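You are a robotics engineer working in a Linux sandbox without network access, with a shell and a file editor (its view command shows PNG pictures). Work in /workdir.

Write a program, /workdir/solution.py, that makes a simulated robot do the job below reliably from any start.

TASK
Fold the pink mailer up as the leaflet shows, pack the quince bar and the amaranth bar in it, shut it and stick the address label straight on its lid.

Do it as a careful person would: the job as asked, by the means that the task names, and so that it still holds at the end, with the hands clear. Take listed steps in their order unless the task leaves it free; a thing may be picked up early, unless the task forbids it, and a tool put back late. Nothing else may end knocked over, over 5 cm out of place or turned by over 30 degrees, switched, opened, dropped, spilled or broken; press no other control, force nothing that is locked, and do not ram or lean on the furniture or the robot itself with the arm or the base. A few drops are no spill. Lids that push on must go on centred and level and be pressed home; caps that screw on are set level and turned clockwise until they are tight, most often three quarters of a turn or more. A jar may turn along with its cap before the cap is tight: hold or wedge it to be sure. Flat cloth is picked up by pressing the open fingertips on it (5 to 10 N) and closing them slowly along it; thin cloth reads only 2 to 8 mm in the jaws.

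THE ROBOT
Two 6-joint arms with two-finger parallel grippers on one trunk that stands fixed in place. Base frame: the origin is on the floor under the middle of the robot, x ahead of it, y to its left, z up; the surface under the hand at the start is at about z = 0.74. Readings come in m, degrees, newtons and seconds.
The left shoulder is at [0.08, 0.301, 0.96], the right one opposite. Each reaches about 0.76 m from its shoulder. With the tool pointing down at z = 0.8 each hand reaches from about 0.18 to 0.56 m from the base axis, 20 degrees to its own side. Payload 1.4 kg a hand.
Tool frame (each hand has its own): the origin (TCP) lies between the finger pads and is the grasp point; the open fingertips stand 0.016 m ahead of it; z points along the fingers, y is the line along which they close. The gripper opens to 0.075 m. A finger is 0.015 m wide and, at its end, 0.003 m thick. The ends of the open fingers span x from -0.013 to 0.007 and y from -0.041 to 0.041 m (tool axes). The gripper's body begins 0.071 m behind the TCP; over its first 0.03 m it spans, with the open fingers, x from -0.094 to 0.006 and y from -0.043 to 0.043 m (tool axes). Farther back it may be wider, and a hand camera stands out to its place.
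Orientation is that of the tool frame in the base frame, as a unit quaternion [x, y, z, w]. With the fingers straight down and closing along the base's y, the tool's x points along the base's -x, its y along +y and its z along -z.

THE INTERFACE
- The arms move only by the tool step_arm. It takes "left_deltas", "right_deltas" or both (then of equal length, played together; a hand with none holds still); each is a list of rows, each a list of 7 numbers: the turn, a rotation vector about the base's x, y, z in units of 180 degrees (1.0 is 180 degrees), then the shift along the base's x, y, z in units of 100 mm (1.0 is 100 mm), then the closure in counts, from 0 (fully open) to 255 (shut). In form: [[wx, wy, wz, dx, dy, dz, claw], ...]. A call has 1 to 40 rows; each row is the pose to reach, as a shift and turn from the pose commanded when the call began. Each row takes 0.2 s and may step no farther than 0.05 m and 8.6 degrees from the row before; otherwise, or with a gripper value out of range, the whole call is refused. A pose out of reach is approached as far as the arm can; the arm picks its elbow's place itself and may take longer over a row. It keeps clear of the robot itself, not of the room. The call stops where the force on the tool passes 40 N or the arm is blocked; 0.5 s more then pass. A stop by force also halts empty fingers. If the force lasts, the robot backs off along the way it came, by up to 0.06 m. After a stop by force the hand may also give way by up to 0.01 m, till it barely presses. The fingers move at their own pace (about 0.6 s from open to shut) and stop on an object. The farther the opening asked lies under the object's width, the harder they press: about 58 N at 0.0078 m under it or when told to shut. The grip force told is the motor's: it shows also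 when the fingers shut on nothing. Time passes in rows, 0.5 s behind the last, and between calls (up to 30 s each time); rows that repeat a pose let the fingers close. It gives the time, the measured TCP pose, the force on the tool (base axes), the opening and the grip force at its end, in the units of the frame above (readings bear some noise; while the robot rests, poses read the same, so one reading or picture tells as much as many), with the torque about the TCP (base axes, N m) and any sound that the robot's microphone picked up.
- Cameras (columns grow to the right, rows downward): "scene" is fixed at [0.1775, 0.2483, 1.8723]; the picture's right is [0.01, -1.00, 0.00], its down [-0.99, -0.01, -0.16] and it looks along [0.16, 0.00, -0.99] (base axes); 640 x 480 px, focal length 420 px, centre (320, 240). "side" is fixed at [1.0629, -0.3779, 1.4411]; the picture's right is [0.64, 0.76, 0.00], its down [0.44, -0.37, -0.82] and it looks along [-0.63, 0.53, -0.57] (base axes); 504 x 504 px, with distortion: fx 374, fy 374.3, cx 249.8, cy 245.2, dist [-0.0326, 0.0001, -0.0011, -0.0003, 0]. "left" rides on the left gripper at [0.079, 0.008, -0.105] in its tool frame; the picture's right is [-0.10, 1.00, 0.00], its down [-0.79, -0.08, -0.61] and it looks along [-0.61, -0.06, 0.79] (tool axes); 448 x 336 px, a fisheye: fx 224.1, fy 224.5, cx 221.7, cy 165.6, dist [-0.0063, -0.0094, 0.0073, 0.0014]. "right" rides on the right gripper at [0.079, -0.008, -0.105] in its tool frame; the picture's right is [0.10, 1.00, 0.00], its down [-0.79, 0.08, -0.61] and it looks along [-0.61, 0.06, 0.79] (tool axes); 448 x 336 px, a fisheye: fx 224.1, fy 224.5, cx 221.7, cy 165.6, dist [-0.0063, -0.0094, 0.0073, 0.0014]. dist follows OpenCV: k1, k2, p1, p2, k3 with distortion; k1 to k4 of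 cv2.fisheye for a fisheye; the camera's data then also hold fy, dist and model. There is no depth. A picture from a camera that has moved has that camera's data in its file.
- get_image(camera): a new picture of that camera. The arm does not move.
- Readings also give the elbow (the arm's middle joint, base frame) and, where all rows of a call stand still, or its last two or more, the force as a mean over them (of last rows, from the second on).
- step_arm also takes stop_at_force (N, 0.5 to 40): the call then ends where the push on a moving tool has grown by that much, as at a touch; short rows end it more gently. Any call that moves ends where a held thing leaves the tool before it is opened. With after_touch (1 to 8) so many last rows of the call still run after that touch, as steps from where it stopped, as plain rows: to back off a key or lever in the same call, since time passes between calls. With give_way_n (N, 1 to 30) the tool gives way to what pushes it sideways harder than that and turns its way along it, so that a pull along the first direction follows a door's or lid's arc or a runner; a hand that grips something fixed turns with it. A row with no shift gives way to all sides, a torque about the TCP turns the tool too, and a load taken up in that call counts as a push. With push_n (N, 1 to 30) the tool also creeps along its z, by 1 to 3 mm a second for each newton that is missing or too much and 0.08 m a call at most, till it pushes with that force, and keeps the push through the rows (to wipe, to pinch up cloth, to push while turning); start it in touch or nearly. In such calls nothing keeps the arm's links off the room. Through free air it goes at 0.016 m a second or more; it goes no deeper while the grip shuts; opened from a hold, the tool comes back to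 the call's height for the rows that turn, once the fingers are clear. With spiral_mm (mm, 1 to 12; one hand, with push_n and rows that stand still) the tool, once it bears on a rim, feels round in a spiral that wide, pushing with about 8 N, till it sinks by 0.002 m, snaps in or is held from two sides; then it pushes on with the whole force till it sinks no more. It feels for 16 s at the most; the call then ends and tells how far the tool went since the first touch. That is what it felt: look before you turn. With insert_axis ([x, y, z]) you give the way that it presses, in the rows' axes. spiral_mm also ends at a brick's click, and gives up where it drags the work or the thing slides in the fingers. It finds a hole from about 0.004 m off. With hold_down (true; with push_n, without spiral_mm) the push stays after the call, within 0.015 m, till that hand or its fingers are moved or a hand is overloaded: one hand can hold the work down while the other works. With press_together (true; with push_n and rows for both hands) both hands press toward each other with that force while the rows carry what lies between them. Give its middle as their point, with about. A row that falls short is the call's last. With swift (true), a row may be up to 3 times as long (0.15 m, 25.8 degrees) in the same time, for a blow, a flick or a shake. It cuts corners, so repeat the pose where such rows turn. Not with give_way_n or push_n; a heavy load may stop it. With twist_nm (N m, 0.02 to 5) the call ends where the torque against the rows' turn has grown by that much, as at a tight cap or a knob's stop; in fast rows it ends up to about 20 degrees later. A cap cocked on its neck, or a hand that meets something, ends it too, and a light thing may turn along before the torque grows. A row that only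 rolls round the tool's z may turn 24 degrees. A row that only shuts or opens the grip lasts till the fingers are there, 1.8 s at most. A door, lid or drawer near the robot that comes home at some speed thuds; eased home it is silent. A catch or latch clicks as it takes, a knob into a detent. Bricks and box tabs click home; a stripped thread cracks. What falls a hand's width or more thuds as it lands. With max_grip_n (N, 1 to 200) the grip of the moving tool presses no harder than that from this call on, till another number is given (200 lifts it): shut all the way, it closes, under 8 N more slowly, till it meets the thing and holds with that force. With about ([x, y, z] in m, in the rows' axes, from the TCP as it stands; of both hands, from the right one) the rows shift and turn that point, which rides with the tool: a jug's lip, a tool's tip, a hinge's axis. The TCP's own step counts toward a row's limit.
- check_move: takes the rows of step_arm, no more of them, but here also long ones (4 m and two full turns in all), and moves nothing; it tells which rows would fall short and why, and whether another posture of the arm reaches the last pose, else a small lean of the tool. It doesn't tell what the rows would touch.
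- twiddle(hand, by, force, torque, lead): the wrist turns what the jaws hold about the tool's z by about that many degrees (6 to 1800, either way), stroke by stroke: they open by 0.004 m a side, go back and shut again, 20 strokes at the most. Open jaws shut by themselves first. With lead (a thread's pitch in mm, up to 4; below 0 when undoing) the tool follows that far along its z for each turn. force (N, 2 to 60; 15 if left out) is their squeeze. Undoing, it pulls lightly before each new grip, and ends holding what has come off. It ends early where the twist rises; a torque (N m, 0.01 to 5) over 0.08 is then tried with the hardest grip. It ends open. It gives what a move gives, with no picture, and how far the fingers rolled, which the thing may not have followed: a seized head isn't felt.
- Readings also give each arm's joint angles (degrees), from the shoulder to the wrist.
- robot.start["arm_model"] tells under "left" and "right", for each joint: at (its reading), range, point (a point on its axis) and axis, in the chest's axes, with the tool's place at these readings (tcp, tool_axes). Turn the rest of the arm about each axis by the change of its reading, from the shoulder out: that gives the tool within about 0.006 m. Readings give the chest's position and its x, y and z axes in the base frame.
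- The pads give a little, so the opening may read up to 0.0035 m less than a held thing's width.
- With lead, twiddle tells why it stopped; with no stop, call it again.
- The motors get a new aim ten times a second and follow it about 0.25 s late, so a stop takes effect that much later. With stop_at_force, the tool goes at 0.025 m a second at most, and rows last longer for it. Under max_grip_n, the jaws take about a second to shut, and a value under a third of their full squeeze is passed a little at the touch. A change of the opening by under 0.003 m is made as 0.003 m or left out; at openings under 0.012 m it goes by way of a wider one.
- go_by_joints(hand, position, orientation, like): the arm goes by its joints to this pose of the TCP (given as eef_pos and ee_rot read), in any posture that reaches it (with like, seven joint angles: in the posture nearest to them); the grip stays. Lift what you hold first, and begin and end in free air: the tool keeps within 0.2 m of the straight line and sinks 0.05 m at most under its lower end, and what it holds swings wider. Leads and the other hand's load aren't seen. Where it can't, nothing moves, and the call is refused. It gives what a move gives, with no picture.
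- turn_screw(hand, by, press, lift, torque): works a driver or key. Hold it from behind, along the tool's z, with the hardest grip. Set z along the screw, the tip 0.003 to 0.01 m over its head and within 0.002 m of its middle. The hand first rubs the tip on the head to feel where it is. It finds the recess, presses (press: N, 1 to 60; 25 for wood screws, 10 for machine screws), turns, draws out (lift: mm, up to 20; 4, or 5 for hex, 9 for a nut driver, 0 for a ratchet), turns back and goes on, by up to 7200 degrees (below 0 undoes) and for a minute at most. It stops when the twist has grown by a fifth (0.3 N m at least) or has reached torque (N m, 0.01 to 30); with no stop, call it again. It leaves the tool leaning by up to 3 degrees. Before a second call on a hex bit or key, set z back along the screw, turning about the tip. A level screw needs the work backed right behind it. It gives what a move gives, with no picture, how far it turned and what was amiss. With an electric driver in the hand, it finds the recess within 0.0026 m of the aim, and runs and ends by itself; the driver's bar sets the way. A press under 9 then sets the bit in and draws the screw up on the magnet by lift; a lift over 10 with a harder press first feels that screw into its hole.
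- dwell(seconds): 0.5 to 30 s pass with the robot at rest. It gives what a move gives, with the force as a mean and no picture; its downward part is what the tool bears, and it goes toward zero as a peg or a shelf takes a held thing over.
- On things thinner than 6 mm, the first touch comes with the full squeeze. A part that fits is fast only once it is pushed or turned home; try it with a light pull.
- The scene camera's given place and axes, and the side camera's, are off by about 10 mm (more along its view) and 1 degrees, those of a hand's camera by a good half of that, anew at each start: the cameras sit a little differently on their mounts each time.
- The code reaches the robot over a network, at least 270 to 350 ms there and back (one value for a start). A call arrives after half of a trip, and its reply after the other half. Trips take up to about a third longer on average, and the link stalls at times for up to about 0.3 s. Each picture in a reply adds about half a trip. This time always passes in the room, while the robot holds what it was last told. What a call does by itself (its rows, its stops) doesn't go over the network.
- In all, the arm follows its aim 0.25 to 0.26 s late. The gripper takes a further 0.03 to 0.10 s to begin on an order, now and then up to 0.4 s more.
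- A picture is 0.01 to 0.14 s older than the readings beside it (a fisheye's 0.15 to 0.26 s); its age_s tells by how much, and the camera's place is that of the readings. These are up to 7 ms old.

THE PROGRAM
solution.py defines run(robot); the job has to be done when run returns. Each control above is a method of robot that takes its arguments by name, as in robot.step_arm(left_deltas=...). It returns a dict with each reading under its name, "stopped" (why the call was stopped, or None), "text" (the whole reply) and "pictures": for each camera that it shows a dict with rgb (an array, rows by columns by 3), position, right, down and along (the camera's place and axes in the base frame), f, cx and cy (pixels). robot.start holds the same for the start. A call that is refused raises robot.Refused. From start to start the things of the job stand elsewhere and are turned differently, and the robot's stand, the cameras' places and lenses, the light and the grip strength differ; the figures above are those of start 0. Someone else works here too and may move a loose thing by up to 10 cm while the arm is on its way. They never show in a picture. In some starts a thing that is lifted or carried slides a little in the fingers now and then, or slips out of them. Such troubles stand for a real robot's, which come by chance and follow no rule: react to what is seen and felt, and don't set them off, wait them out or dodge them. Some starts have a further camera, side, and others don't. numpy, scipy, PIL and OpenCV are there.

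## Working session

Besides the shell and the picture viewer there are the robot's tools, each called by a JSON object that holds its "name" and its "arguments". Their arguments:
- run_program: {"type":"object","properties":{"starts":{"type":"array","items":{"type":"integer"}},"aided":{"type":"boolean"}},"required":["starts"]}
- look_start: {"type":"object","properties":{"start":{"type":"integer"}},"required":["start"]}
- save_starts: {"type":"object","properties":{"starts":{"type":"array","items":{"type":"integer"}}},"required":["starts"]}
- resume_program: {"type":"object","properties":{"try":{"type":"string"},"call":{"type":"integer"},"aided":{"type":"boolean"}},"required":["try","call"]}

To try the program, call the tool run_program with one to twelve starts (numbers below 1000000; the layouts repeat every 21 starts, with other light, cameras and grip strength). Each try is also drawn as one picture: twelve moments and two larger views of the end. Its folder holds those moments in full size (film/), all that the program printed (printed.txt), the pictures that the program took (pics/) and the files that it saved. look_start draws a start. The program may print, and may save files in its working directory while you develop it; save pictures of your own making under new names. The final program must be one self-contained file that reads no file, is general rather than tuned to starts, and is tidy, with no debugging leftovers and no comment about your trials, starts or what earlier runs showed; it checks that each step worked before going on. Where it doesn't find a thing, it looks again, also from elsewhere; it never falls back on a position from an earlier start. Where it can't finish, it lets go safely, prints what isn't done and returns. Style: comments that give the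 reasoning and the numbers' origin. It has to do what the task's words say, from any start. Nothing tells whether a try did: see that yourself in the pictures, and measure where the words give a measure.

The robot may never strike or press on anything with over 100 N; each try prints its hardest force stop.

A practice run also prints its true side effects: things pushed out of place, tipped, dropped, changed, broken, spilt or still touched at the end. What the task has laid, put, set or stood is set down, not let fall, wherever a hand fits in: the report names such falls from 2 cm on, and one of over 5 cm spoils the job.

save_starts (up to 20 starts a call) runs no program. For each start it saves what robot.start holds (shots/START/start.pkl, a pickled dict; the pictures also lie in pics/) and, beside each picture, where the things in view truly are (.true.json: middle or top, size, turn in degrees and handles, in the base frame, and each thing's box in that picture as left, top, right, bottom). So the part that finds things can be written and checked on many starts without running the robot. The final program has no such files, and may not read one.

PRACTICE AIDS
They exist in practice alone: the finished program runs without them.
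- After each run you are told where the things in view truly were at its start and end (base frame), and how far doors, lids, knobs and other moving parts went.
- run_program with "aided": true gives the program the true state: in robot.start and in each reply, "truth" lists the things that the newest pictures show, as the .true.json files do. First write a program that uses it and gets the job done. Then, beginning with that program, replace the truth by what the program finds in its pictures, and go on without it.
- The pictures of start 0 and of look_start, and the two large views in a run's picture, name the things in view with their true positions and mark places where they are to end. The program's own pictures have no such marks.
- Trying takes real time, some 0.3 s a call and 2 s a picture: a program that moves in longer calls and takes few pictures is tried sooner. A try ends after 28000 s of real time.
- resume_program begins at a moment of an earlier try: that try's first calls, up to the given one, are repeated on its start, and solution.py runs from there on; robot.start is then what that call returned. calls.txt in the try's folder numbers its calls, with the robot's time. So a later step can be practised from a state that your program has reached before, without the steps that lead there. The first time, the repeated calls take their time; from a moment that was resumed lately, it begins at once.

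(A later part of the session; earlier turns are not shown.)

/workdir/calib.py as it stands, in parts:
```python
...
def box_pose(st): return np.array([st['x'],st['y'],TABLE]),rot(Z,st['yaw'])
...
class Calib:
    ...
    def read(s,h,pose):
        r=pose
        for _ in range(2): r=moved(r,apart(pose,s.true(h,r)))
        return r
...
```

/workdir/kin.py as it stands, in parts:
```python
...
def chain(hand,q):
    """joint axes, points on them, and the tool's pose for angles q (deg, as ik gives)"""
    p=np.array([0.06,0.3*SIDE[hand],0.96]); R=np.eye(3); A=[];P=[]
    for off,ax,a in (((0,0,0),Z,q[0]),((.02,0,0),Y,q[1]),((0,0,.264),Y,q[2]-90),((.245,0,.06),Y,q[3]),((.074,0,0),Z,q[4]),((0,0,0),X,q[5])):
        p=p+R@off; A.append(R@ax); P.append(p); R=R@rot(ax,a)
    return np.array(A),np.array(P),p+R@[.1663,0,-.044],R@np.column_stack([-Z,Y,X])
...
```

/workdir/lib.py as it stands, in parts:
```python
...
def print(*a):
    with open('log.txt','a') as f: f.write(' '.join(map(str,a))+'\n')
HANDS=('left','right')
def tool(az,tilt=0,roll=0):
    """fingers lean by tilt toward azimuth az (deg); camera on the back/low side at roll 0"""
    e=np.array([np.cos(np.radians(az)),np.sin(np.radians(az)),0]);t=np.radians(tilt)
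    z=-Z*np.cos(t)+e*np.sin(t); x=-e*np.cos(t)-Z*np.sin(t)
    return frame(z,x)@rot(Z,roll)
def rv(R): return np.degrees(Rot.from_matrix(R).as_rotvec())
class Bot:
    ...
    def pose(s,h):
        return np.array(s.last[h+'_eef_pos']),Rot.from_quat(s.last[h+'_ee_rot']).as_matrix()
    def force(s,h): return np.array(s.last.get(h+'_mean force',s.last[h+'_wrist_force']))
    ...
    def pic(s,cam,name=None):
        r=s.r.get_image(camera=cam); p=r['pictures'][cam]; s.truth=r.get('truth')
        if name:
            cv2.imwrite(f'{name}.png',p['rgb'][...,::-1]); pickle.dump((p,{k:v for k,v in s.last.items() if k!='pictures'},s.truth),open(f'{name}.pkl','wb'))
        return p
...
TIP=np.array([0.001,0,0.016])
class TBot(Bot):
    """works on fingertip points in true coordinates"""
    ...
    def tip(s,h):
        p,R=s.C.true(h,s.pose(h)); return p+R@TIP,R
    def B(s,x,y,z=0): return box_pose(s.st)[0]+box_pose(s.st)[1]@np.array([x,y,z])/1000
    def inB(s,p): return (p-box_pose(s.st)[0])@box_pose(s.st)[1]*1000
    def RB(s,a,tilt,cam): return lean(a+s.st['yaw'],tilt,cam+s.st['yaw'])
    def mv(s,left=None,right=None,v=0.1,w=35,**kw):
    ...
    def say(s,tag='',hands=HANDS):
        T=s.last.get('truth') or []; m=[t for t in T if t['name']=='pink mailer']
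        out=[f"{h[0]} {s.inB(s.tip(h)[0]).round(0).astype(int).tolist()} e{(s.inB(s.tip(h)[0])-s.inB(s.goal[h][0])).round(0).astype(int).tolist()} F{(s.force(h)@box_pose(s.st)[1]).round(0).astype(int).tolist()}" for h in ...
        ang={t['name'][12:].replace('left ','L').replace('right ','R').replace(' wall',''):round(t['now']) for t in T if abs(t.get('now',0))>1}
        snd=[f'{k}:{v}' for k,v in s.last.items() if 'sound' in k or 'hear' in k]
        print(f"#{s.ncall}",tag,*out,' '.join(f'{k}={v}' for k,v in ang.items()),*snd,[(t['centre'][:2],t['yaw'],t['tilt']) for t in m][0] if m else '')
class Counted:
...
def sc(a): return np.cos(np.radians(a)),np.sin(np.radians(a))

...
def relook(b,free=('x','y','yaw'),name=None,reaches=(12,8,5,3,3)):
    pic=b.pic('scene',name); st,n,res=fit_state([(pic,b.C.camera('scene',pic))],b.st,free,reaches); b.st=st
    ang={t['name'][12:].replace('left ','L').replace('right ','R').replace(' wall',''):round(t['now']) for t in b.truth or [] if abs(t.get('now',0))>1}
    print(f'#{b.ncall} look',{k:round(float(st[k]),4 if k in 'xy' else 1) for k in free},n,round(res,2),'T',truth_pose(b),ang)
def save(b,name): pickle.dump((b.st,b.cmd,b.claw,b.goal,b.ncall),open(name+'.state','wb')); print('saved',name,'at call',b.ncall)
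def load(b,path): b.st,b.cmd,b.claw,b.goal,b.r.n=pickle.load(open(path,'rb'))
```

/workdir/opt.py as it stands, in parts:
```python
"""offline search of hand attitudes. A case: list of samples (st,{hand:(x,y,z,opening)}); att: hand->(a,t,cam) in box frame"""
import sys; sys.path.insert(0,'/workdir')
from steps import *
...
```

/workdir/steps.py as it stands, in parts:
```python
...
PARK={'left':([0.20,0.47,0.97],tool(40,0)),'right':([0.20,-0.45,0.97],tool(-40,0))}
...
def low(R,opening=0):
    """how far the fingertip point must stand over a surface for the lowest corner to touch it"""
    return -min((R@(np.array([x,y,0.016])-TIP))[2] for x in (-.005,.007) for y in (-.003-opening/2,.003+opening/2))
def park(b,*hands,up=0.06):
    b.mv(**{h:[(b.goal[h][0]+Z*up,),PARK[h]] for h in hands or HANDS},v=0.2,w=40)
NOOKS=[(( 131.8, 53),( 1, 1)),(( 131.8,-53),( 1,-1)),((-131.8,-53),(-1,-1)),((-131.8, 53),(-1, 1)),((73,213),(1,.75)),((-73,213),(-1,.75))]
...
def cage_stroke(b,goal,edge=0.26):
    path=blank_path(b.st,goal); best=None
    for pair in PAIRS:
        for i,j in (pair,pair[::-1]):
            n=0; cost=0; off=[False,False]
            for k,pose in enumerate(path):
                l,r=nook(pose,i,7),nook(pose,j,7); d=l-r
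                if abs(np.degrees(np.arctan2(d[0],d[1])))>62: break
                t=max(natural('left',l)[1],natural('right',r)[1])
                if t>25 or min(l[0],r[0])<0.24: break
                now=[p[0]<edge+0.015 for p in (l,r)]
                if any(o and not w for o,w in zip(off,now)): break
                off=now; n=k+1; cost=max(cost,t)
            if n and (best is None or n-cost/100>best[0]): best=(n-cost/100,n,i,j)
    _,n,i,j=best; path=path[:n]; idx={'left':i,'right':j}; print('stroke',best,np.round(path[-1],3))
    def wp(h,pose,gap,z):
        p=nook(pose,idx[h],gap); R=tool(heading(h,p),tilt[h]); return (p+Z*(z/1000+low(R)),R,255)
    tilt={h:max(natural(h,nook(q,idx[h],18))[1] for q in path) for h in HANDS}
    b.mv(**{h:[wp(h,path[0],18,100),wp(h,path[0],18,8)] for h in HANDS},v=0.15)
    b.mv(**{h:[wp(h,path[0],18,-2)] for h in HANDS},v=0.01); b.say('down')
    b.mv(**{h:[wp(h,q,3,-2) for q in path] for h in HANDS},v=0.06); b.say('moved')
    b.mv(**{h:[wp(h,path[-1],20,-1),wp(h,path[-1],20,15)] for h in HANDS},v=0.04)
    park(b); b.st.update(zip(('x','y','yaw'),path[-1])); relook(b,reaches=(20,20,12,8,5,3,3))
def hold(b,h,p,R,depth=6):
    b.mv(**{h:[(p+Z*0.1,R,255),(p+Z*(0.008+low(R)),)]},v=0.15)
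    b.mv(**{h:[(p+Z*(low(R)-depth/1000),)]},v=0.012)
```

```bash
cd /workdir; sed -i 's/^PAIRS=.*/PAIRS=[(0,2),(1,3)]/; s/>62: break/>72: break/' steps.py
sed -i 's/wp(h,path\[0\],18,-2)/wp(h,path[0],18,-3)/; s/wp(h,q,3,-2)/wp(h,q,2,-3)/; s/^PARK=.*/PARK={"left":([0.20,0.47,0.95],tool(40,10)),"right":([0.20,-0.45,0.95],tool(-40,10))}/' steps.py
cat >> steps.py <<'EOF'
def resync(b,poses):
    for h,(p,R) in poses.items():
        b.goal[h]=(np.array(p),R); b.cmd[h]=b.C.read(h,(p-R@TIP,R))
def arc(hinge,n,r,A,off=(0,0)):
    """box points (mm) on an arc about a hinge point; n: horizontal direction of the flat panel"""
    return [np.array([*hinge,0.])+np.array([*n,0])*(r*sc(a)[0]+off[0])+Z*(r*sc(a)[1]+off[1]) for a in A]
def W(b,pts): return [(b.B(*p),) for p in pts]
def edge_lift(b,h,hinge,n,L,R,top=45,half=5,pre=9):
    z0=low(R)*1000; p=lambda d,z:b.B(*(np.array([*hinge,0.])+np.array([*n,0])*d+Z*z))
    b.mv(**{h:[(p(L+18,90),R,255),(p(L+18,z0+7),)]},v=0.15)
    b.mv(**{h:[(p(L+18,z0-3),)]},v=0.01); b.say('table',[h])
    b.mv(**{h:[(p(L+half-pre,z0-3),)]},v=0.03); b.say('edge',[h])
    b.mv(**{h:W(b,arc(hinge,n,L-pre*.7,(1,3,6,10,15,20,25),(half,z0)))},v=0.02); b.say('arc',[h])
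    b.mv(**{h:W(b,arc(hinge,n,L-pre*.7,range(30,top+1,5),(half,z0)))},v=0.04); b.say('arc',[h])
    b.mv(**{h:W(b,arc(hinge,n,L+12,[top,top-15],(half,z0)))},v=0.05); b.say('off',[h])
EOF
cat > solution.py <<'EOF'
import sys; sys.path.insert(0,'/workdir')
from steps import *
def run(robot):
    b=TBot(Counted(robot),'/workdir/cal_2.pkl'); B=b.B; b.r.n=17
    resync(b,{'left':([0.20,0.47,0.97],tool(40,0)),'right':([0.20,-0.45,0.97],tool(-40,0))})
    goal=(0.39,0.03,0)
    cage_stroke(b,goal)
    save(b,'B')
    hold(b,'left',B(0,36,3),b.RB(-40,5,180),8); b.say('hold')
    R=b.RB(86,40,180); h='right'; H=(30,-51.5); n=(0,-1)
    edge_lift(b,h,H,n,67.2,R)
    b.mv(right=W(b,arc(H,n,80,[10],(6,0))),v=0.05)
    for a0,a1 in ((15,70),(45,90),(65,105),(80,115)):
        b.mv(right=W(b,arc(H,n,50,range(a0,a1+1,5),(6,0))),v=0.05); b.say(f'to {a1}',[h])
        b.mv(right=W(b,arc(H,n,50,[a1-35],(10,0))),v=0.05); b.say('off',[h])
    b.last=b.r.dwell(seconds=20); b.say('20s',[h])
    b.mv(right=[(B(30,-150,80),)]); b.mv(left=[(b.goal['left'][0]+Z*.06,)]); park(b); relook(b,('x','y','yaw'),'F'); save(b,'F')
EOF
```

```text
(no output)
```

{"name": "resume_program", "arguments": {"try": "012_start2", "call": 17, "aided": true}}

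```text
start 2: the program ran to its end; ended at 128 s after 28 calls; force stops 0; side effects: none; picture: runs/013_start2/film.png
truly, at the start (base frame, m): pink mailer middle [0.375, -0.019, 0.741], turned -68.0 degrees; quince bar middle [0.354, 0.323, 0.75], turned 17.0 degrees; pink mailer inside top [0.378, -0.018, 0.743], turned -68.0 degrees; amaranth bar middle [0.543, 0.259, 0.749], turned -116.0 degrees; address label middle [0.458, -0.297, 0.815], turned -123.0 degrees; pink mailer front wall middle [0.296, -0.051, 0.741], turned to 0.0 degrees (shut 90.0, open 0.0); pink mailer right front ear middle [0.337, -0.15, 0.741], turned to -0.0 degrees (shut 90.0, open 0.0); pink mailer left inner wall middle [0.301, 0.163, 0.741], turned to -0.0 degrees (shut 90.0, open 0.0); pink mailer left wall top middle [0.315, 0.129, 0.741], turned to -0.0 degrees (shut 90.0, open 0.0); pink mailer right outer wall middle [0.421, -0.133, 0.741], turned to -0.0 degrees (shut 90.0, open 0.0); pink mailer left outer wall middle [0.329, 0.094, 0.741], turned to -0.0 degrees (shut 90.0, open 0.0); pink mailer right wall top middle [0.435, -0.167, 0.741], turned to -0.0 degrees (shut 90.0, open 0.0); pink mailer left back ear middle [0.412, 0.112, 0.741], turned to 0.0 degrees (shut 90.0, open 0.0); pink mailer left front ear middle [0.256, 0.049, 0.741], turned to -0.0 degrees (shut 90.0, open 0.0); pink mailer right inner wall middle [0.448, -0.201, 0.741], turned to -0.0 degrees (shut 90.0, open 0.0); pink mailer right back ear middle [0.493, -0.088, 0.741], turned to 0.0 degrees (shut 90.0, open 0.0)
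truly, at the end (base frame, m): pink mailer middle [0.4, 0.029, 0.741], turned -6.0 degrees; quince bar middle [0.356, 0.467, 0.75], turned 0.0 degrees; pink mailer inside top [0.4, 0.033, 0.743], turned -6.0 degrees; amaranth bar middle [0.49, 0.466, 0.749], turned -180.0 degrees; address label middle [0.458, -0.297, 0.815], turned -123.0 degrees; pink mailer left lid wing middle [0.315, 0.207, 0.742], turned to 0.0 degrees (shut 90.0, open 0.0); pink mailer tuck flap middle [0.425, 0.277, 0.742], turned to 0.0 degrees (shut 90.0, open 0.0); label feeder middle [0.494, -0.321, 0.777], turned -123.0 degrees; pink mailer lid middle [0.417, 0.197, 0.742], turned to -0.0 degrees (shut 90.0, open 0.0); pink mailer left back ear middle [0.301, 0.123, 0.742], turned to 0.1 degrees (shut 90.0, open 0.0)
truly, parts that move: pink mailer front wall turns from 90 (shut) to 0 (open) degrees: 0 at the start, 0 to 0.5 on the way, 0.4 at the end; pink mailer right front ear turns from 90 (shut) to 0 (open) degrees: -0 at the start, -0 to 0.1 on the way, 0.1 at the end; pink mailer left inner wall turns from 90 (shut) to 0 (open) degrees: -0 at the start, -0 to -0 on the way, 0 at the end; pink mailer left wall top turns from 90 (shut) to 0 (open) degrees: -0 at the start, -0 to 0.1 on the way, 0 at the end; pink mailer right outer wall turns from 90 (shut) to 0 (open) degrees: -0 at the start, -0 to -0 on the way, 0 at the end; pink mailer left outer wall turns from 90 (shut) to 0 (open) degrees: -0 at the start, -0 to -0 on the way, 0 at the end; pink mailer right wall top turns from 90 (shut) to 0 (open) degrees: -0 at the start, -0 to 0.2 on the way, 0.1 at the end; pink mailer left back ear turns from 90 (shut) to 0 (open) degrees: 0 at the start, 0 to 0.1 on the way, 0.1 at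 the end
```

```bash
cd /workdir; cat $(ls -d runs/* | tail -1)/log.txt
```

```text
stroke (26.88, 27, 3, 1) [0.39 0.03 0.  ]
#19 down l [-150, 71, -1] e[0, 0, 2] F[-2, -3, 7] r [150, -72, 1] e[0, -1, 3] F[0, 0, 15]  ([0.375, -0.019], -68.0, 0)
#20 moved l [-156, -61, 1] e[-16, 7, 4] F[-5, 1, 8] r [69, 128, 2] e[6, -10, 4] F[2, -10, 6]  ([0.393, 0.031], -7.0, 0)
  low margin right -99
  note: ["left hand out of reach, approached as far as the arm can: row 9 (row 9: the arm would meet the robot's body; short by 0.033 m and 7.0 degrees)"]
#23 look {'x': 0.3971, 'y': 0.0293, 'yaw': -5.6} 247 0.16 T ([0.4, 0.029], -6.0, 0) {}
saved B at call 23
#25 hold l [-1, 33, 2] e[-1, -3, 6] F[-3, 2, 12] r [1, -275, 141] e[0, 0, 0] F[1, 0, -1]  ([0.4, 0.029], -6.0, 0)
#27 table r [30, -139, 2] e[0, -3, 3] F[-2, -1, 2]  ([0.4, 0.029], -6.0, 0)
#28 edge r [29, -119, 2] e[-1, -5, 3] F[-2, -4, 3]  ([0.4, 0.029], -6.0, 0)
#29 arc r [30, -114, 29] e[0, -2, 1] F[1, 0, -1]  ([0.4, 0.029], -6.0, 0)
#30 arc r [29, -102, 46] e[-1, -3, 1] F[-3, -2, 1]  ([0.4, 0.029], -6.0, 0)
#31 off r [30, -128, 44] e[0, -3, 2] F[-1, 0, 1]  ([0.4, 0.029], -6.0, 0)
#33 to 70 r [30, -76, 48] e[0, -2, 1] F[-2, -1, -1]  ([0.4, 0.029], -6.0, 0)
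#34 off r [30, -105, 31] e[0, -2, 2] F[-1, 0, 1]  ([0.4, 0.029], -6.0, 0)
#35 to 90 r [30, -60, 53] e[0, -2, 3] F[2, -1, -1]  ([0.4, 0.029], -6.0, 0)
#36 off r [30, -93, 42] e[0, -3, 1] F[2, -1, 0]  ([0.4, 0.029], -6.0, 0)
#37 to 105 r [29, -48, 51] e[-1, -3, 3] F[-6, -3, 2]  ([0.4, 0.029], -6.0, 0)
#38 off r [30, -81, 48] e[0, -2, 1] F[2, 1, -2]  ([0.4, 0.029], -6.0, 0)
#39 to 115 r [30, -39, 48] e[0, -3, 3] F[-6, -2, 1]  ([0.4, 0.029], -6.0, 0)
#40 off r [31, -71, 50] e[1, -1, 0] F[2, 1, -1]  ([0.4, 0.029], -6.0, 0)
#41 20s r [31, -72, 50] e[1, -1, 1] F[1, 1, -1]  ([0.4, 0.029], -6.0, 0)
#45 look {'x': 0.397, 'y': 0.0292, 'yaw': -5.6} 256 0.17 T ([0.4, 0.029], -6.0, 0) {}
saved F at call 45
```

```bash
cd /workdir; python3 - <<'EOF'
s=open('steps.py').read()
import re
s=re.sub(r'^PARK=.*$','PARK={"left":(np.array([0.24,0.52,0.95]),tool(50,5)),"right":(np.array([0.24,-0.52,0.95]),tool(-50,5))}',s,flags=re.M)
s=s.replace("""    b.mv(**{h:[(b.goal[h][0]+Z*up,),PARK[h]] for h in hands or HANDS},v=0.2,w=40)""","""    hands=hands or HANDS
    if up: b.mv(**{h:[(b.goal[h][0]+Z*up,)] for h in hands},v=0.15)
    b.mv(**{h:swing(b,h,*PARK[h]) for h in hands},v=0.24,w=42)
def swing(b,h,p,R,claw=None):
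    p0,R0=b.goal[h]; q0,q1=ik(h,p0-R0@TIP,R0),ik(h,p-R@TIP,R); out=[]
    n=int(max(np.linalg.norm(p-p0)/.035,np.linalg.norm(rv(R@R0.T))/6.5))+1
    for t in np.linspace(0,1,n+1)[1:]:
        _,_,c,M=chain(h,q0+(q1-q0)*t); c=c+M@TIP; c[2]=max(c[2],p0[2]+(p[2]-p0[2])*t); out.append((c,M,claw))
    return out""")
s=s.replace("b.mv(**{h:[(p+Z*0.1,R,255),(p+Z*(0.008+low(R)),)]},v=0.15)","b.mv(**{h:swing(b,h,p+Z*0.1,R,255)+[(p+Z*(0.008+low(R)),)]},v=0.2,w=42)")
s=s.replace("b.mv(**{h:[(p(L+18,90),R,255),(p(L+18,z0+7),)]},v=0.15)","b.mv(**{h:swing(b,h,p(L+18,100),R,255)+[(p(L+18,z0+7),)]},v=0.2,w=42)")
s=s.replace("top=45,half=5,pre=9","top=45,half=3,pre=18")
open('steps.py','w').write(s)
EOF
cat > solution.py <<'EOF'
import sys; sys.path.insert(0,'/workdir')
from steps import *
def run(robot):
    b=TBot(Counted(robot),'/workdir/cal_2.pkl'); B=b.B
    load(b,'/workdir/runs/013_start2/B.state'); park(b,up=0.03)
    hold(b,'left',B(0,36,3),b.RB(-40,5,180),8); b.say('hold')
    R=b.RB(86,40,180); h='right'; H=(30,-51.5); n=(0,-1)
    edge_lift(b,h,H,n,67.2,R)
    b.mv(right=W(b,arc(H,n,80,[10],(6,0))),v=0.05)
    for a0,a1 in ((15,70),(45,90),(65,105),(80,115)):
        b.mv(right=W(b,arc(H,n,50,range(a0,a1+1,5),(3,0))),v=0.05); b.say(f'to {a1}',[h])
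        b.mv(right=W(b,arc(H,n,50,[a1-35],(10,0))),v=0.05); b.say('off',[h])
    b.last=b.r.dwell(seconds=20); b.say('20s',[h])
    b.mv(right=[(B(30,-150,80),)]); b.mv(left=[(b.goal['left'][0]+Z*.06,)]); park(b); relook(b,('x','y','yaw'),'F'); save(b,'F')
EOF
```

```text
(no output)
```

{"name": "resume_program", "arguments": {"try": "013_start2", "call": 23, "aided": true}}

```text
start 2: the program ran to its end; ended at 137 s after 25 calls; force stops 0; side effects: none; picture: runs/014_start2/film.png
truly, at the start (base frame, m): pink mailer middle [0.375, -0.019, 0.741], turned -68.0 degrees; quince bar middle [0.354, 0.323, 0.75], turned 17.0 degrees; pink mailer inside top [0.378, -0.018, 0.743], turned -68.0 degrees; amaranth bar middle [0.543, 0.259, 0.749], turned -116.0 degrees; address label middle [0.458, -0.297, 0.815], turned -123.0 degrees; pink mailer front wall middle [0.296, -0.051, 0.741], turned to 0.0 degrees (shut 90.0, open 0.0); pink mailer right front ear middle [0.337, -0.15, 0.741], turned to -0.0 degrees (shut 90.0, open 0.0); pink mailer left inner wall middle [0.301, 0.163, 0.741], turned to -0.0 degrees (shut 90.0, open 0.0); pink mailer left wall top middle [0.315, 0.129, 0.741], turned to -0.0 degrees (shut 90.0, open 0.0); pink mailer right outer wall middle [0.421, -0.133, 0.741], turned to -0.0 degrees (shut 90.0, open 0.0); pink mailer left outer wall middle [0.329, 0.094, 0.741], turned to -0.0 degrees (shut 90.0, open 0.0); pink mailer right wall top middle [0.435, -0.167, 0.741], turned to -0.0 degrees (shut 90.0, open 0.0); pink mailer left back ear middle [0.412, 0.112, 0.741], turned to 0.0 degrees (shut 90.0, open 0.0); pink mailer left front ear middle [0.256, 0.049, 0.741], turned to -0.0 degrees (shut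 90.0, open 0.0); pink mailer right inner wall middle [0.448, -0.201, 0.741], turned to -0.0 degrees (shut 90.0, open 0.0); pink mailer right back ear middle [0.493, -0.088, 0.741], turned to 0.0 degrees (shut 90.0, open 0.0)
truly, at the end (base frame, m): pink mailer middle [0.4, 0.029, 0.741], turned -6.0 degrees; quince bar middle [0.356, 0.467, 0.75], turned 0.0 degrees; pink mailer inside top [0.4, 0.033, 0.743], turned -6.0 degrees; amaranth bar middle [0.49, 0.466, 0.749], turned -180.0 degrees; address label middle [0.458, -0.297, 0.815], turned -123.0 degrees; label feeder middle [0.494, -0.321, 0.777], turned -123.0 degrees; pink mailer tuck flap middle [0.424, 0.277, 0.742], turned to 0.0 degrees (shut 90.0, open 0.0); pink mailer left lid wing middle [0.315, 0.207, 0.742], turned to 0.0 degrees (shut 90.0, open 0.0); pink mailer lid middle [0.417, 0.197, 0.742], turned to -0.0 degrees (shut 90.0, open 0.0)
truly, parts that move: pink mailer front wall turns from 90 (shut) to 0 (open) degrees: 0 at the start, 0 to 0.5 on the way, 0.3 at the end; pink mailer right front ear turns from 90 (shut) to 0 (open) degrees: -0 at the start, -0 to 0.1 on the way, 0.1 at the end; pink mailer left inner wall turns from 90 (shut) to 0 (open) degrees: -0 at the start, -0 to -0 on the way, 0 at the end; pink mailer left wall top turns from 90 (shut) to 0 (open) degrees: -0 at the start, -0 to 0.1 on the way, 0 at the end; pink mailer right outer wall turns from 90 (shut) to 0 (open) degrees: -0 at the start, -0 to -0 on the way, 0 at the end; pink mailer left outer wall turns from 90 (shut) to 0 (open) degrees: -0 at the start, -0 to -0 on the way, 0 at the end; pink mailer right wall top turns from 90 (shut) to 0 (open) degrees: -0 at the start, -0 to 0.2 on the way, 0.1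 at the end; pink mailer left back ear turns from 90 (shut) to 0 (open) degrees: 0 at the start, 0 to 0.1 on the way, 0.1 at the end
```

```bash
cd /workdir; cat $(ls -d runs/* | tail -1)/log.txt
```

```text
#27 hold l [-2, 34, 2] e[-2, -2, 6] F[1, 0, 12] r [-103, -566, 214] e[0, -4, 4] F[-1, 1, 0]  ([0.4, 0.029], -6.0, 0)
#29 table r [29, -139, 2] e[-1, -3, 2] F[-5, -1, 6]  ([0.4, 0.029], -6.0, 0)
#30 edge r [29, -116, 1] e[-1, -13, 2] F[0, -17, 12]  ([0.4, 0.029], -6.0, 0)
#31 arc r [31, -108, 25] e[1, -4, 0] F[0, -1, -2]  ([0.4, 0.029], -6.0, 0)
#32 arc r [30, -96, 42] e[0, -3, 1] F[0, 0, -1]  ([0.4, 0.029], -6.0, 0)
#33 off r [30, -124, 44] e[0, -1, 2] F[-1, 0, 2]  ([0.4, 0.029], -6.0, 0)
#35 to 70 r [30, -74, 48] e[0, -2, 1] F[0, 0, -2]  ([0.4, 0.029], -6.0, 0)
#36 off r [30, -105, 30] e[0, -2, 2] F[-2, 1, 1]  ([0.4, 0.029], -6.0, 0)
#37 to 90 r [30, -57, 52] e[0, -2, 2] F[-5, -2, 1]  ([0.4, 0.029], -6.0, 0)
#38 off r [31, -91, 42] e[1, -1, 1] F[2, 1, -2]  ([0.4, 0.029], -6.0, 0)
#39 to 105 r [30, -44, 51] e[0, -3, 3] F[-3, -2, 0]  ([0.4, 0.029], -6.0, 0)
#40 off r [31, -80, 49] e[1, -1, 2] F[3, 1, -1]  ([0.4, 0.029], -6.0, 0)
#41 to 115 r [30, -36, 49] e[0, -2, 4] F[-1, -1, 2]  ([0.4, 0.029], -6.0, 0)
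#42 off r [30, -71, 52] e[0, -1, 3] F[2, 1, -1]  ([0.4, 0.029], -6.0, 0)
#43 20s r [30, -72, 52] e[0, -1, 3] F[1, 1, -1]  ([0.4, 0.029], -6.0, 0)
#48 look {'x': 0.3971, 'y': 0.0294, 'yaw': -5.5} 249 0.16 T ([0.4, 0.029], -6.0, 0) {}
saved F at call 48
```

```bash
cd /workdir; cat runs/006_start1/solution.py | head -40; cut -c1-220 runs/006_start1/printed.txt runs/006_start1/log.txt 2>/dev/null | head -24
```

```text
import sys; sys.path.insert(0,'/workdir')
from lib import *
def run(robot):
    b=Bot(robot); b.pic('scene'); B=Box(b.truth)
    Rr=tool(50,25); Rl=lean(B.yaw,40,B.yaw-90)
    sg=1 if Rl[2,1]<0 else -1
    f=lambda x,z,R=Rl:tcp(B(x,0,z),R,sg*0.041)
    print(margin('left',f(-.25,0),Rl),margin('left',f(-.1,0.1),Rl))
    b.go2([(f(-0.25,0.1),Rl,0),(f(-0.25,0.015),)],[(tcp(B(0.03,-0.02,0.1),Rr),Rr,255),(tcp(B(0.03,-0.02,0.018),Rr),)],v=0.15)
    b.show()
    for z in (10,5,0,-5,-10):
        b.go2([(f(-0.25,z/1000),)],[(tcp(B(0.03,-0.02,0.003+z/1000),Rr),)]);b.show(z)
    b.go('left',(f(-0.25,-0.003),)); b.pic('left','a0')
    for x in (-0.235,-0.23,-0.225,-0.22):
        b.go('left',(f(x,-0.003),),v=0.03);b.show(x,['left']);b.angles()
    b.pic('left','a1')
    for x,z in ((-0.219,0.005),(-0.217,0.012),(-0.212,0.02),(-0.2,0.03),(-0.18,0.04),(-0.16,0.05)):
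        b.go('left',(f(x,z),),v=0.03);b.show(z,['left']);b.angles()
    b.pic('left','a2'); b.pic('side','a2s')
    b.go('left',(f(-0.26,0.03),));b.angles()
48.21005152740608 51.973508630648226
 l p [0.436  0.2018 0.7942] err [-0.1  1.6  0.6] [0.3 0.  0.1] F [-2.3 -0.5  1.3] w 0.0749
 r p [ 0.4459 -0.0655  0.7734] err [ 2.4 -1.1  0.9] [ 0.1 -0.  -0.3] F [0.5 0.5 2. ] w 0.0
10 l p [0.4358 0.2018 0.7898] err [-0.3  1.6  1.2] [0.3 0.  0.1] F [0.  0.3 2. ] w 0.0749
10 r p [ 0.4446 -0.0652  0.7702] err [ 1.1 -0.8  2.7] [ 0.1  0.1 -0.2] F [-1.3 -2.   6.2] w 0.0
5 l p [0.4357 0.2009 0.7842] err [-0.4  0.7  0.6] [0.3 0.  0.1] F [-4.8  0.2  2.1] w 0.0749
5 r p [ 0.4439 -0.0652  0.7687] err [ 0.4 -0.8  6.2] [ 0.3  0.2 -0.2] F [-0.7 -1.9 17.5] w 0.0
0 l p [0.4362 0.2007 0.7793] err [0.1 0.5 0.7] [0.3 0.1 0. ] F [-5.  -0.4  2.5] w 0.0749
0 r p [ 0.4435 -0.0651  0.7674] err [ 0.  -0.7  9.9] [ 0.2  0.3 -0.1] F [-5.8 -4.  23.3] w 0.0
-5 l p [0.4368 0.2008 0.7755] err [0.7 0.6 1.9] [ 0.3 -0.1  0.1] F [1.5 1.3 3.5] w 0.0749
-5 r p [ 0.4426 -0.065   0.7652] err [-0.9 -0.6 12.7] [ 0.3  0.6 -0.1] F [-4.5 -4.7 30. ] w 0.0
-10 l p [0.4363 0.2004 0.7746] err [0.2 0.2 6. ] [-0.3  0.2  0.4] F [-4.   3.5 11.9] w 0.0749
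-10 r p [ 0.4412 -0.0656  0.7611] err [-2.3 -1.2 13.6] [ 0.2  0.9 -0.2] F [-3.6 -4.5 32.8] w 0.0
-0.235 l p [0.437  0.1906 0.7753] err [-0.9  5.3 -0.3] [1.7 0.2 0.4] F [2.2 5.6 5.1] w 0.0749
 {} [([0.464, -0.027, 0.741], -83.0, 0)]
-0.23 l p [0.4371 0.1888 0.7746] err [-1.4  8.5 -1. ] [2.4 0.6 0.6] F [-1.4  9.6  7.3] w 0.0749
 {} [([0.464, -0.027, 0.741], -83.0, 0)]
-0.225 l p [0.4374 0.187  0.7742] err [-1.8 11.6 -1.4] [3.3 0.8 0.8] F [ 2.3 13.1 12.1] w 0.0749
 {} [([0.464, -0.027, 0.741], -83.0, 0)]
-0.22 l p [0.4377 0.1842 0.7738] err [-2.1 13.8 -1.8] [4.2 0.8 0.9] F [-2.9 10.4 11.6] w 0.0749
 {} [([0.464, -0.027, 0.741], -83.0, 0)]
0.005 l p [0.4388 0.1773 0.7774] err [-1.1  7.9 -6.2] [ 3.  -0.1  0.4] F [ 3.7  6.4 -2.5] w 0.0749
 {} [([0.464, -0.027, 0.741], -83.0, 0)]
0.012 l p [0.4391 0.1769 0.7836] err [-1.   9.5 -7. ] [ 3.2 -0.1  0.2] F [-1.   5.4 -1.1] w 0.0749
```

```bash
cd /workdir; python3 - <<'EOF'
s=open('steps.py').read()
i=s.index('def edge_lift')
s=s[:i]+'''def claw_of(mm): return int(round(255*(1-mm/75)))
def pad(R,opening):
    """from the middle of the fingertips to the lower finger's end, on its pad side"""
    return -np.sign(R[2,1])*R[:,1]*opening/2000
def edge_lift(b,h,hinge,n,L,R,opening=0,top=45,pre=14,probe=False):
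    z0=low(R,opening/1000)*1000+pad(R,opening)[2]*1000; o=pad(R,opening); half=0 if opening else 3
    W=lambda pts:[(b.B(*p)-o,) for p in pts]; p=lambda d,z:b.B(*(np.array([*hinge,0.])+np.array([*n,0])*d+Z*z))-o
    b.mv(**{h:swing(b,h,p(L+15,60),R,claw_of(opening))+[(p(L+15,z0+7),)]},v=0.2,w=42)
    b.mv(**{h:[(p(L+15,z0-3),)]},v=0.01)
    b.mv(**{h:[(p(L+half-pre,z0-3),)]},v=0.03); b.say('edge',[h])
    b.mv(**{h:W(arc(hinge,n,L-pre,(1,3,6,10,15),(half,z0)))},v=0.02); b.say('arc',[h])
    if probe: b.mv(**{h:W(arc(hinge,n,L+15,[10],(half,z0)))},v=0.05); return
    b.mv(**{h:W(arc(hinge,n,L-pre,range(20,top+1,5),(half,z0)))},v=0.04); b.say('arc',[h])
    b.mv(**{h:W(arc(hinge,n,L+12,[top,top-15],(half,z0)))},v=0.05); b.say('off',[h])
'''
open('steps.py','w').write(s)
EOF
cat > solution.py <<'EOF'
import sys; sys.path.insert(0,'/workdir')
from steps import *
def run(robot):
    b=TBot(Counted(robot),'/workdir/cal_2.pkl'); B=b.B
    load(b,'/workdir/runs/013_start2/B.state'); park(b,up=0.03); b.pic('scene'); print([t['name'][12:] for t in b.truth])
    hold(b,'left',B(0,36,3),b.RB(-40,5,180),8); b.say('hold')
    h='right'; H=(30,-51.5); n=(0,-1)
    for t,op in ((12,0),(15,30),(25,30),(40,30)):
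        print('att',t,op); edge_lift(b,h,H,n,67.2,b.RB(90,t,180),op,probe=True)
    edge_lift(b,h,H,n,67.2,b.RB(90,25,180),30)
    R=b.RB(86,40,180)
    b.mv(right=[(B(30,-135,25),R,255),(B(30,-135,14),)],v=0.05)
    for a0,a1 in ((15,70),(45,90),(65,105),(80,115)):
        b.mv(right=W(b,arc(H,n,50,range(a0,a1+1,5),(3,0))),v=0.05); b.say(f'to {a1}',[h])
        b.mv(right=W(b,arc(H,n,50,[a1-35],(10,0))),v=0.05); b.say('off',[h])
    b.last=b.r.dwell(seconds=20); b.say('20s',[h])
    b.mv(right=[(B(30,-150,80),)]); b.mv(left=[(b.goal['left'][0]+Z*.06,)]); park(b); relook(b,('x','y','yaw'),'F'); save(b,'F')
EOF
```

```text
(no output)
```

{"name": "resume_program", "arguments": {"try": "013_start2", "call": 23, "aided": true}}

```text
start 2: the program ran to its end; ended at 175 s after 46 calls; force stops 0; side effects: none; picture: runs/015_start2/film.png
truly, at the start (base frame, m): pink mailer middle [0.375, -0.019, 0.741], turned -68.0 degrees; quince bar middle [0.354, 0.323, 0.75], turned 17.0 degrees; pink mailer inside top [0.378, -0.018, 0.743], turned -68.0 degrees; amaranth bar middle [0.543, 0.259, 0.749], turned -116.0 degrees; address label middle [0.458, -0.297, 0.815], turned -123.0 degrees; pink mailer front wall middle [0.296, -0.051, 0.741], turned to 0.0 degrees (shut 90.0, open 0.0); pink mailer right front ear middle [0.337, -0.15, 0.741], turned to -0.0 degrees (shut 90.0, open 0.0); pink mailer left inner wall middle [0.301, 0.163, 0.741], turned to -0.0 degrees (shut 90.0, open 0.0); pink mailer left wall top middle [0.315, 0.129, 0.741], turned to -0.0 degrees (shut 90.0, open 0.0); pink mailer right outer wall middle [0.421, -0.133, 0.741], turned to -0.0 degrees (shut 90.0, open 0.0); pink mailer left outer wall middle [0.329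, 0.094, 0.741], turned to -0.0 degrees (shut 90.0, open 0.0); pink mailer right wall top middle [0.435, -0.167, 0.741], turned to -0.0 degrees (shut 90.0, open 0.0); pink mailer left back ear middle [0.412, 0.112, 0.741], turned to 0.0 degrees (shut 90.0, open 0.0); pink mailer left front ear middle [0.256, 0.049, 0.741], turned to -0.0 degrees (shut 90.0, open 0.0); pink mailer right inner wall middle [0.448, -0.201, 0.741], turned to -0.0 degrees (shut 90.0, open 0.0); pink mailer right back ear middle [0.493, -0.088, 0.741], turned to 0.0 degrees (shut 90.0, open 0.0)
truly, at the end (base frame, m): pink mailer middle [0.401, 0.032, 0.742], turned -4.0 degrees; quince bar middle [0.356, 0.467, 0.75], turned 0.0 degrees; pink mailer inside top [0.401, 0.036, 0.743], turned -4.0 degrees; amaranth bar middle [0.49, 0.466, 0.749], turned -180.0 degrees; address label middle [0.458, -0.297, 0.815], turned -123.0 degrees; pink mailer tuck flap middle [0.419, 0.281, 0.742], turned to 0.0 degrees (shut 90.0, open 0.0); label feeder middle [0.494, -0.321, 0.777], turned -123.0 degrees; pink mailer left lid wing middle [0.311, 0.208, 0.742], turned to 0.1 degrees (shut 90.0, open 0.0); pink mailer lid middle [0.413, 0.201, 0.742], turned to -0.0 degrees (shut 90.0, open 0.0)
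truly, parts that move: pink mailer front wall turns from 90 (shut) to 0 (open) degrees: 0 at the start, 0 to 8.1 on the way, 0.1 at the end; pink mailer right front ear turns from 90 (shut) to 0 (open) degrees: -0 at the start, -0 to 0.1 on the way, 0.1 at the end; pink mailer left inner wall turns from 90 (shut) to 0 (open) degrees: -0 at the start, -0 to -0 on the way, 0 at the end; pink mailer left wall top turns from 90 (shut) to 0 (open) degrees: -0 at the start, -0 to 0.1 on the way, 0 at the end; pink mailer right outer wall turns from 90 (shut) to 0 (open) degrees: -0 at the start, -0 to 0.1 on the way, 0 at the end; pink mailer left outer wall turns from 90 (shut) to 0 (open) degrees: -0 at the start, -0 to -0 on the way, 0 at the end; pink mailer right wall top turns from 90 (shut) to 0 (open) degrees: -0 at the start, -0 to 0.2 on the way, 0.1 at the end; pink mailer left back ear turns from 90 (shut) to 0 (open) degrees: 0 at the start, 0 to 0.2 on the way, 0.2 at the end
```

```bash
cd /workdir; cat $(ls -d runs/* | tail -1)/log.txt
```

```text
['', '', 'inside', '', 'l', 'tuck flap', '', 'left lid wing', 'lid']
#28 hold l [-1, 34, 2] e[-1, -2, 6] F[2, 0, 13] r [-103, -566, 214] e[0, -4, 4] F[0, 0, 0]  ([0.4, 0.029], -6.0, 0)
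att 12 0
#31 edge r [29, -119, 0] e[-1, -11, 3] F[-3, -4, 4]  ([0.4, 0.029], -6.0, 0)
#32 arc r [31, -111, 14] e[1, -5, -1] F[1, 0, -2]  ([0.4, 0.029], -6.0, 0)
att 15 30
#36 edge r [29, -103, 4] e[-1, -13, 2] F[-4, -8, 7]  ([0.4, 0.029], -6.0, 0)
#37 arc r [29, -101, 16] e[-1, -13, -2] F[0, -2, -4] front=8 ([0.4, 0.029], -6.0, 1)
att 25 30
#41 edge r [30, -104, 7] e[0, -13, 2] F[-1, -6, 7]  ([0.4, 0.029], -6.0, 0)
#42 arc r [29, -95, 23] e[-1, -6, 1] F[3, 1, -2]  ([0.4, 0.029], -6.0, 0)
att 40 30
#46 edge r [33, -100, 11] e[3, -7, 3] F[-4, -11, 10]  ([0.401, 0.032], -4.0, 0)
#47 arc r [31, -95, 26] e[1, -4, 0] F[4, 1, -3]  ([0.401, 0.032], -4.0, 0)
#51 edge r [28, -99, 8] e[-2, -8, 3] F[3, -3, 5]  ([0.401, 0.032], -4.0, 0)
#52 arc r [32, -94, 22] e[2, -5, 1] F[3, 2, -2]  ([0.401, 0.032], -4.0, 0)
#53 arc r [30, -79, 46] e[0, -3, 1] F[0, 0, -3]  ([0.401, 0.032], -4.0, 0)
#54 off r [31, -109, 51] e[1, -3, 3] F[-2, 1, 2]  ([0.401, 0.032], -4.0, 0)
#56 to 70 r [30, -74, 49] e[0, -3, 2] F[-2, -1, 0]  ([0.401, 0.032], -4.0, 0)
#57 off r [31, -104, 31] e[1, -1, 3] F[0, 0, 1]  ([0.401, 0.032], -4.0, 0)
#58 to 90 r [31, -57, 53] e[1, -3, 3] F[-2, -1, 1]  ([0.401, 0.032], -4.0, 0)
#59 off r [30, -92, 43] e[0, -2, 2] F[3, 2, -1]  ([0.401, 0.032], -4.0, 0)
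#60 to 105 r [28, -44, 51] e[-2, -3, 2] F[-2, -1, 1]  ([0.401, 0.032], -4.0, 0)
#61 off r [31, -80, 48] e[1, -1, 1] F[3, 1, -1]  ([0.401, 0.032], -4.0, 0)
#62 to 115 r [30, -35, 48] e[0, -2, 3] F[3, 1, -1]  ([0.401, 0.032], -4.0, 0)
#63 off r [31, -73, 50] e[1, -3, 1] F[3, 1, -2]  ([0.401, 0.032], -4.0, 0)
#64 20s r [31, -73, 51] e[1, -3, 1] F[1, 1, -1]  ([0.401, 0.032], -4.0, 0)
#69 look {'x': 0.3981, 'y': 0.0327, 'yaw': -3.9} 250 0.15 T ([0.401, 0.032], -4.0, 0) {}
saved F at call 69
```

```bash
cd /workdir; cat >> steps.py <<'EOF'
def angle(b,name):
    m=[t['now'] for t in b.last.get('truth') or [] if t['name']=='pink mailer '+name]
    return m[0] if m else None
def probe(b,h,hinge,n,L,R,opening,pre,v,name,zs=(5,11),dz=3):
    z0=low(R,opening/1000)*1000+pad(R,opening)[2]*1000; o=pad(R,opening); half=0 if opening else 3
    p=lambda d,z:b.B(*(np.array([*hinge,0.])+np.array([*n,0])*d+Z*z))-o
    b.mv(**{h:[(p(L+12,16),R,claw_of(opening)),(p(L+12,z0+4),)]},v=0.08)
    b.mv(**{h:[(p(L+12,z0-dz),)]},v=0.012)
    b.mv(**{h:[(p(L+half-pre,z0-dz),)]},v=0.05); out=[]
    rd=lambda:f"{(b.inB(b.tip(h)[0]+o)[:2]-hinge)@n-L:.1f},{b.inB(b.tip(h)[0]+o)[2]-z0:.1f} F{(b.force(h)@box_pose(b.st)[1])[:2]@n:.0f},{b.force(h)[2]:.0f}"
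    out.append(rd())
    for z in zs:
        b.mv(**{h:[(p(L+half-pre,z0+z),)]},v=v); out.append(rd()+f" a={angle(b,name)}")
    b.mv(**{h:[(p(L+12,16),)]},v=0.08)
    return ' | '.join(out)
EOF
cat > solution.py <<'EOF'
import sys; sys.path.insert(0,'/workdir')
from steps import *
def run(robot):
    b=TBot(Counted(robot),'/workdir/cal_2.pkl'); B=b.B
    load(b,'/workdir/runs/013_start2/B.state'); park(b,up=0.03)
    hold(b,'left',B(10,10,3),b.RB(-60,12,180),13); b.say('hold')
    h='right'; H=(30,-51.5); n=(0,-1)
    b.mv(right=swing(b,h,B(30,-135,60),b.RB(90,12,180)),v=0.2)
    for t,op in ((5,0),(14,0),(0,25),(8,25),(16,25),(28,25)):
        for pre,v in ((14,.02),(28,.02),(28,.08)):
            print(t,op,pre,v,probe(b,h,H,n,67.2,b.RB(90,t,180),op,pre,v,'front wall'))
    b.say('end')
EOF
```

```text
(no output)
```

{"name": "resume_program", "arguments": {"try": "013_start2", "call": 23, "aided": true}}

```text
start 2: the program ran to its end; ended at 225 s after 113 calls; force stops 0; side effects: dulces box is still touched; picture: runs/016_start2/film.png
truly, at the start (base frame, m): pink mailer middle [0.375, -0.019, 0.741], turned -68.0 degrees; quince bar middle [0.354, 0.323, 0.75], turned 17.0 degrees; pink mailer inside top [0.378, -0.018, 0.743], turned -68.0 degrees; amaranth bar middle [0.543, 0.259, 0.749], turned -116.0 degrees; address label middle [0.458, -0.297, 0.815], turned -123.0 degrees; pink mailer front wall middle [0.296, -0.051, 0.741], turned to 0.0 degrees (shut 90.0, open 0.0); pink mailer right front ear middle [0.337, -0.15, 0.741], turned to -0.0 degrees (shut 90.0, open 0.0); pink mailer left inner wall middle [0.301, 0.163, 0.741], turned to -0.0 degrees (shut 90.0, open 0.0); pink mailer left wall top middle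 [0.315, 0.129, 0.741], turned to -0.0 degrees (shut 90.0, open 0.0); pink mailer right outer wall middle [0.421, -0.133, 0.741], turned to -0.0 degrees (shut 90.0, open 0.0); pink mailer left outer wall middle [0.329, 0.094, 0.741], turned to -0.0 degrees (shut 90.0, open 0.0); pink mailer right wall top middle [0.435, -0.167, 0.741], turned to -0.0 degrees (shut 90.0, open 0.0); pink mailer left back ear middle [0.412, 0.112, 0.741], turned to 0.0 degrees (shut 90.0, open 0.0); pink mailer left front ear middle [0.256, 0.049, 0.741], turned to -0.0 degrees (shut 90.0, open 0.0); pink mailer right inner wall middle [0.448, -0.201, 0.741], turned to -0.0 degrees (shut 90.0, open 0.0); pink mailer right back ear middle [0.493, -0.088, 0.741], turned to 0.0 degrees (shut 90.0, open 0.0)
truly, at the end (base frame, m): pink mailer middle [0.4, 0.028, 0.741], turned -6.0 degrees; quince bar middle [0.356, 0.467, 0.75], turned 0.0 degrees; pink mailer inside top [0.4, 0.032, 0.743], turned -6.0 degrees; amaranth bar middle [0.49, 0.466, 0.749], turned -180.0 degrees; address label middle [0.458, -0.297, 0.815], turned -123.0 degrees; pink mailer front wall middle [0.391, -0.057, 0.742], turned to 0.7 degrees (shut 90.0, open 0.0); pink mailer back wall middle [0.408, 0.113, 0.741], turned to 0.0 degrees (shut 90.0, open 0.0); pink mailer right front ear middle [0.499, -0.067, 0.742], turned to 0.1 degrees (shut 90.0, open 0.0); pink mailer right outer wall middle [0.522, 0.016, 0.741], turned to 0.0 degrees (shut 90.0, open 0.0); pink mailer right back ear middle [0.515, 0.101, 0.742], turned to 0.1 degrees (shut 90.0, open 0.0); pink mailer left outer wall middle [0.278, 0.04, 0.741], turned to 0.0 degrees (shut 90.0, open 0.0); pink mailer left back ear middle [0.301, 0.122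, 0.742], turned to 0.1 degrees (shut 90.0, open 0.0); pink mailer left front ear middle [0.284, -0.045, 0.742], turned to 0.0 degrees (shut 90.0, open 0.0); pink mailer right wall top middle [0.559, 0.012, 0.742], turned to 0.1 degrees (shut 90.0, open 0.0); pink mailer lid middle [0.417, 0.196, 0.742], turned to -0.0 degrees (shut 90.0, open 0.0); pink mailer left wall top middle [0.241, 0.044, 0.742], turned to 0.0 degrees (shut 90.0, open 0.0)
truly, parts that move: pink mailer front wall turns from 90 (shut) to 0 (open) degrees: 0 at the start, 0 to 7.7 on the way, 0.7 at the end; pink mailer right front ear turns from 90 (shut) to 0 (open) degrees: -0 at the start, -0 to 0.1 on the way, 0.1 at the end; pink mailer left inner wall turns from 90 (shut) to 0 (open) degrees: -0 at the start, -0 to -0 on the way, 0 at the end; pink mailer left wall top turns from 90 (shut) to 0 (open) degrees: -0 at the start, -0 to 0.1 on the way, 0 at the end; pink mailer right outer wall turns from 90 (shut) to 0 (open) degrees: -0 at the start, -0 to -0 on the way, 0 at the end; pink mailer left outer wall turns from 90 (shut) to 0 (open) degrees: -0 at the start, -0 to -0 on the way, 0 at the end; pink mailer right wall top turns from 90 (shut) to 0 (open) degrees: -0 at the start, -0 to 0.2 on the way, 0.1 at the end; pink mailer left back ear turns from 90 (shut) to 0 (open) degrees: 0 at the start, 0 to 0.1 on the way, 0.1 at the end
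```

```bash
cd /workdir; cat $(ls -d runs/* | tail -1)/log.txt
```

```text
#27 hold l [8, 8, 1] e[-2, -2, 10] F[-2, 5, 19] r [-103, -566, 214] e[0, -4, 4] F[0, 0, 0]  ([0.4, 0.029], -6.0, 0)
5 0 14 0.02 0.0,-0.4 F8,4 | -0.0,3.8 F3,-2 a=3.2 | -5.5,11.1 F1,-2 a=0.7
5 0 28 0.02 -1.0,-0.4 F12,4 | -1.2,3.5 F6,-2 a=2.9 | -1.8,9.1 F5,-3 a=7.7
5 0 28 0.08 -1.0,0.2 F10,3 | -1.1,3.6 F6,-2 a=2.2 | -15.4,11.1 F0,-2 a=0.5
14 0 14 0.02 0.0,-0.5 F6,3 | 0.1,4.0 F2,-2 a=1.3 | -6.8,12.0 F-0,-2 a=1.1
14 0 28 0.02 -1.5,-1.2 F11,9 | -1.7,0.6 F8,-2 a=1.0 | -1.6,5.8 F7,-2 a=5.1
14 0 28 0.08 -1.4,-1.1 F12,10 | -1.4,1.2 F6,-2 a=0.8 | -1.8,6.9 F3,-5 a=5.4
0 25 14 0.02 1.5,2.8 F5,6 | -8.5,5.7 F-2,-1 a=0.0 | -9.4,11.1 F-0,-2 a=0.0
0 25 28 0.02 -6.6,3.2 F7,7 | -22.4,5.3 F-1,-2 a=0.0 | -24.3,11.5 F-3,-2 a=0.0
0 25 28 0.08 -10.7,3.3 F5,5 | -21.2,6.7 F-1,-3 a=0.0 | -23.6,11.4 F-1,-1 a=0.0
8 25 14 0.02 -1.7,-0.6 F8,4 | -1.8,2.9 F4,-2 a=2.3 | -6.9,11.1 F1,-1 a=0.6
8 25 28 0.02 -3.0,-0.5 F11,6 | -3.1,3.0 F7,-1 a=0.9 | -22.6,10.0 F0,-1 a=0.5
8 25 28 0.08 -3.1,-0.3 F10,7 | -3.3,2.4 F4,-2 a=0.7 | -20.3,10.4 F0,-1 a=0.6
16 25 14 0.02 -1.8,-0.7 F6,3 | -1.8,2.5 F4,-3 a=2.4 | -6.3,11.1 F1,-2 a=0.5
16 25 28 0.02 -3.0,-1.9 F11,10 | -3.2,0.5 F8,-1 a=1.3 | -3.4,4.8 F6,-3 a=4.6
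16 25 28 0.08 -3.2,-2.1 F11,8 | -3.4,-0.2 F7,-2 a=0.2 | -3.2,5.7 F7,-3 a=5.1
28 25 14 0.02 -1.7,-0.6 F9,7 | -1.6,1.5 F4,-2 a=1.0 | -6.8,9.9 F1,-1 a=0.8
28 25 28 0.02 -3.5,-2.2 F15,17 | -3.9,-0.9 F12,5 a=0.5 | -3.5,2.1 F7,-2 a=2.2
28 25 28 0.08 -3.7,-2.0 F14,16 | -3.9,-0.6 F10,3 a=0.6 | -3.8,2.3 F6,-4 a=2.0
#136 end l [8, 7, 1] e[-2, -3, 10] F[0, 3, 19] r [29, -124, 22] e[-1, -4, 0] F[3, 0, -1]  ([0.4, 0.028], -6.0, 0)
```

```bash
cd /workdir; python3 - <<'EOF'
s=open('lib.py').read()
s=s.replace("            odd=[k+","            pickle.dump([(h,s.cmd[h],s.pose(h),s.last[h+'_wrist_force'],s.last[h+'_torque']) for h in paths],open('data.pkl','ab'))\n            odd=[k+")
open('lib.py','w').write(s)
EOF
cat > solution.py <<'EOF'
import sys; sys.path.insert(0,'/workdir')
from steps import *
def run(robot):
    b=TBot(Counted(robot),'/workdir/cal_2.pkl'); B=b.B
    load(b,'/workdir/runs/013_start2/B.state'); park(b,up=0.03)
    hold(b,'left',B(20,10,3),b.RB(-60,12,180),18); b.say('hold')
    h='right'; H=(30,-51.5); n=(0,-1)
    b.mv(right=swing(b,h,B(30,-135,60),b.RB(90,12,180)),v=0.2)
    for t,op,cam,pre in ((14,0,180,42),(20,0,180,42),(20,0,180,55),(26,0,180,55),(22,25,180,42),(30,25,180,55),(18,0,210,35),(10,0,270,30)):
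        print(t,op,cam,pre,probe(b,h,H,n,67.2,b.RB(90,t,cam),op,pre,0.03,'front wall',(8,14,19),dz=1))
    b.say('end')
EOF
```

```text
(no output)
```

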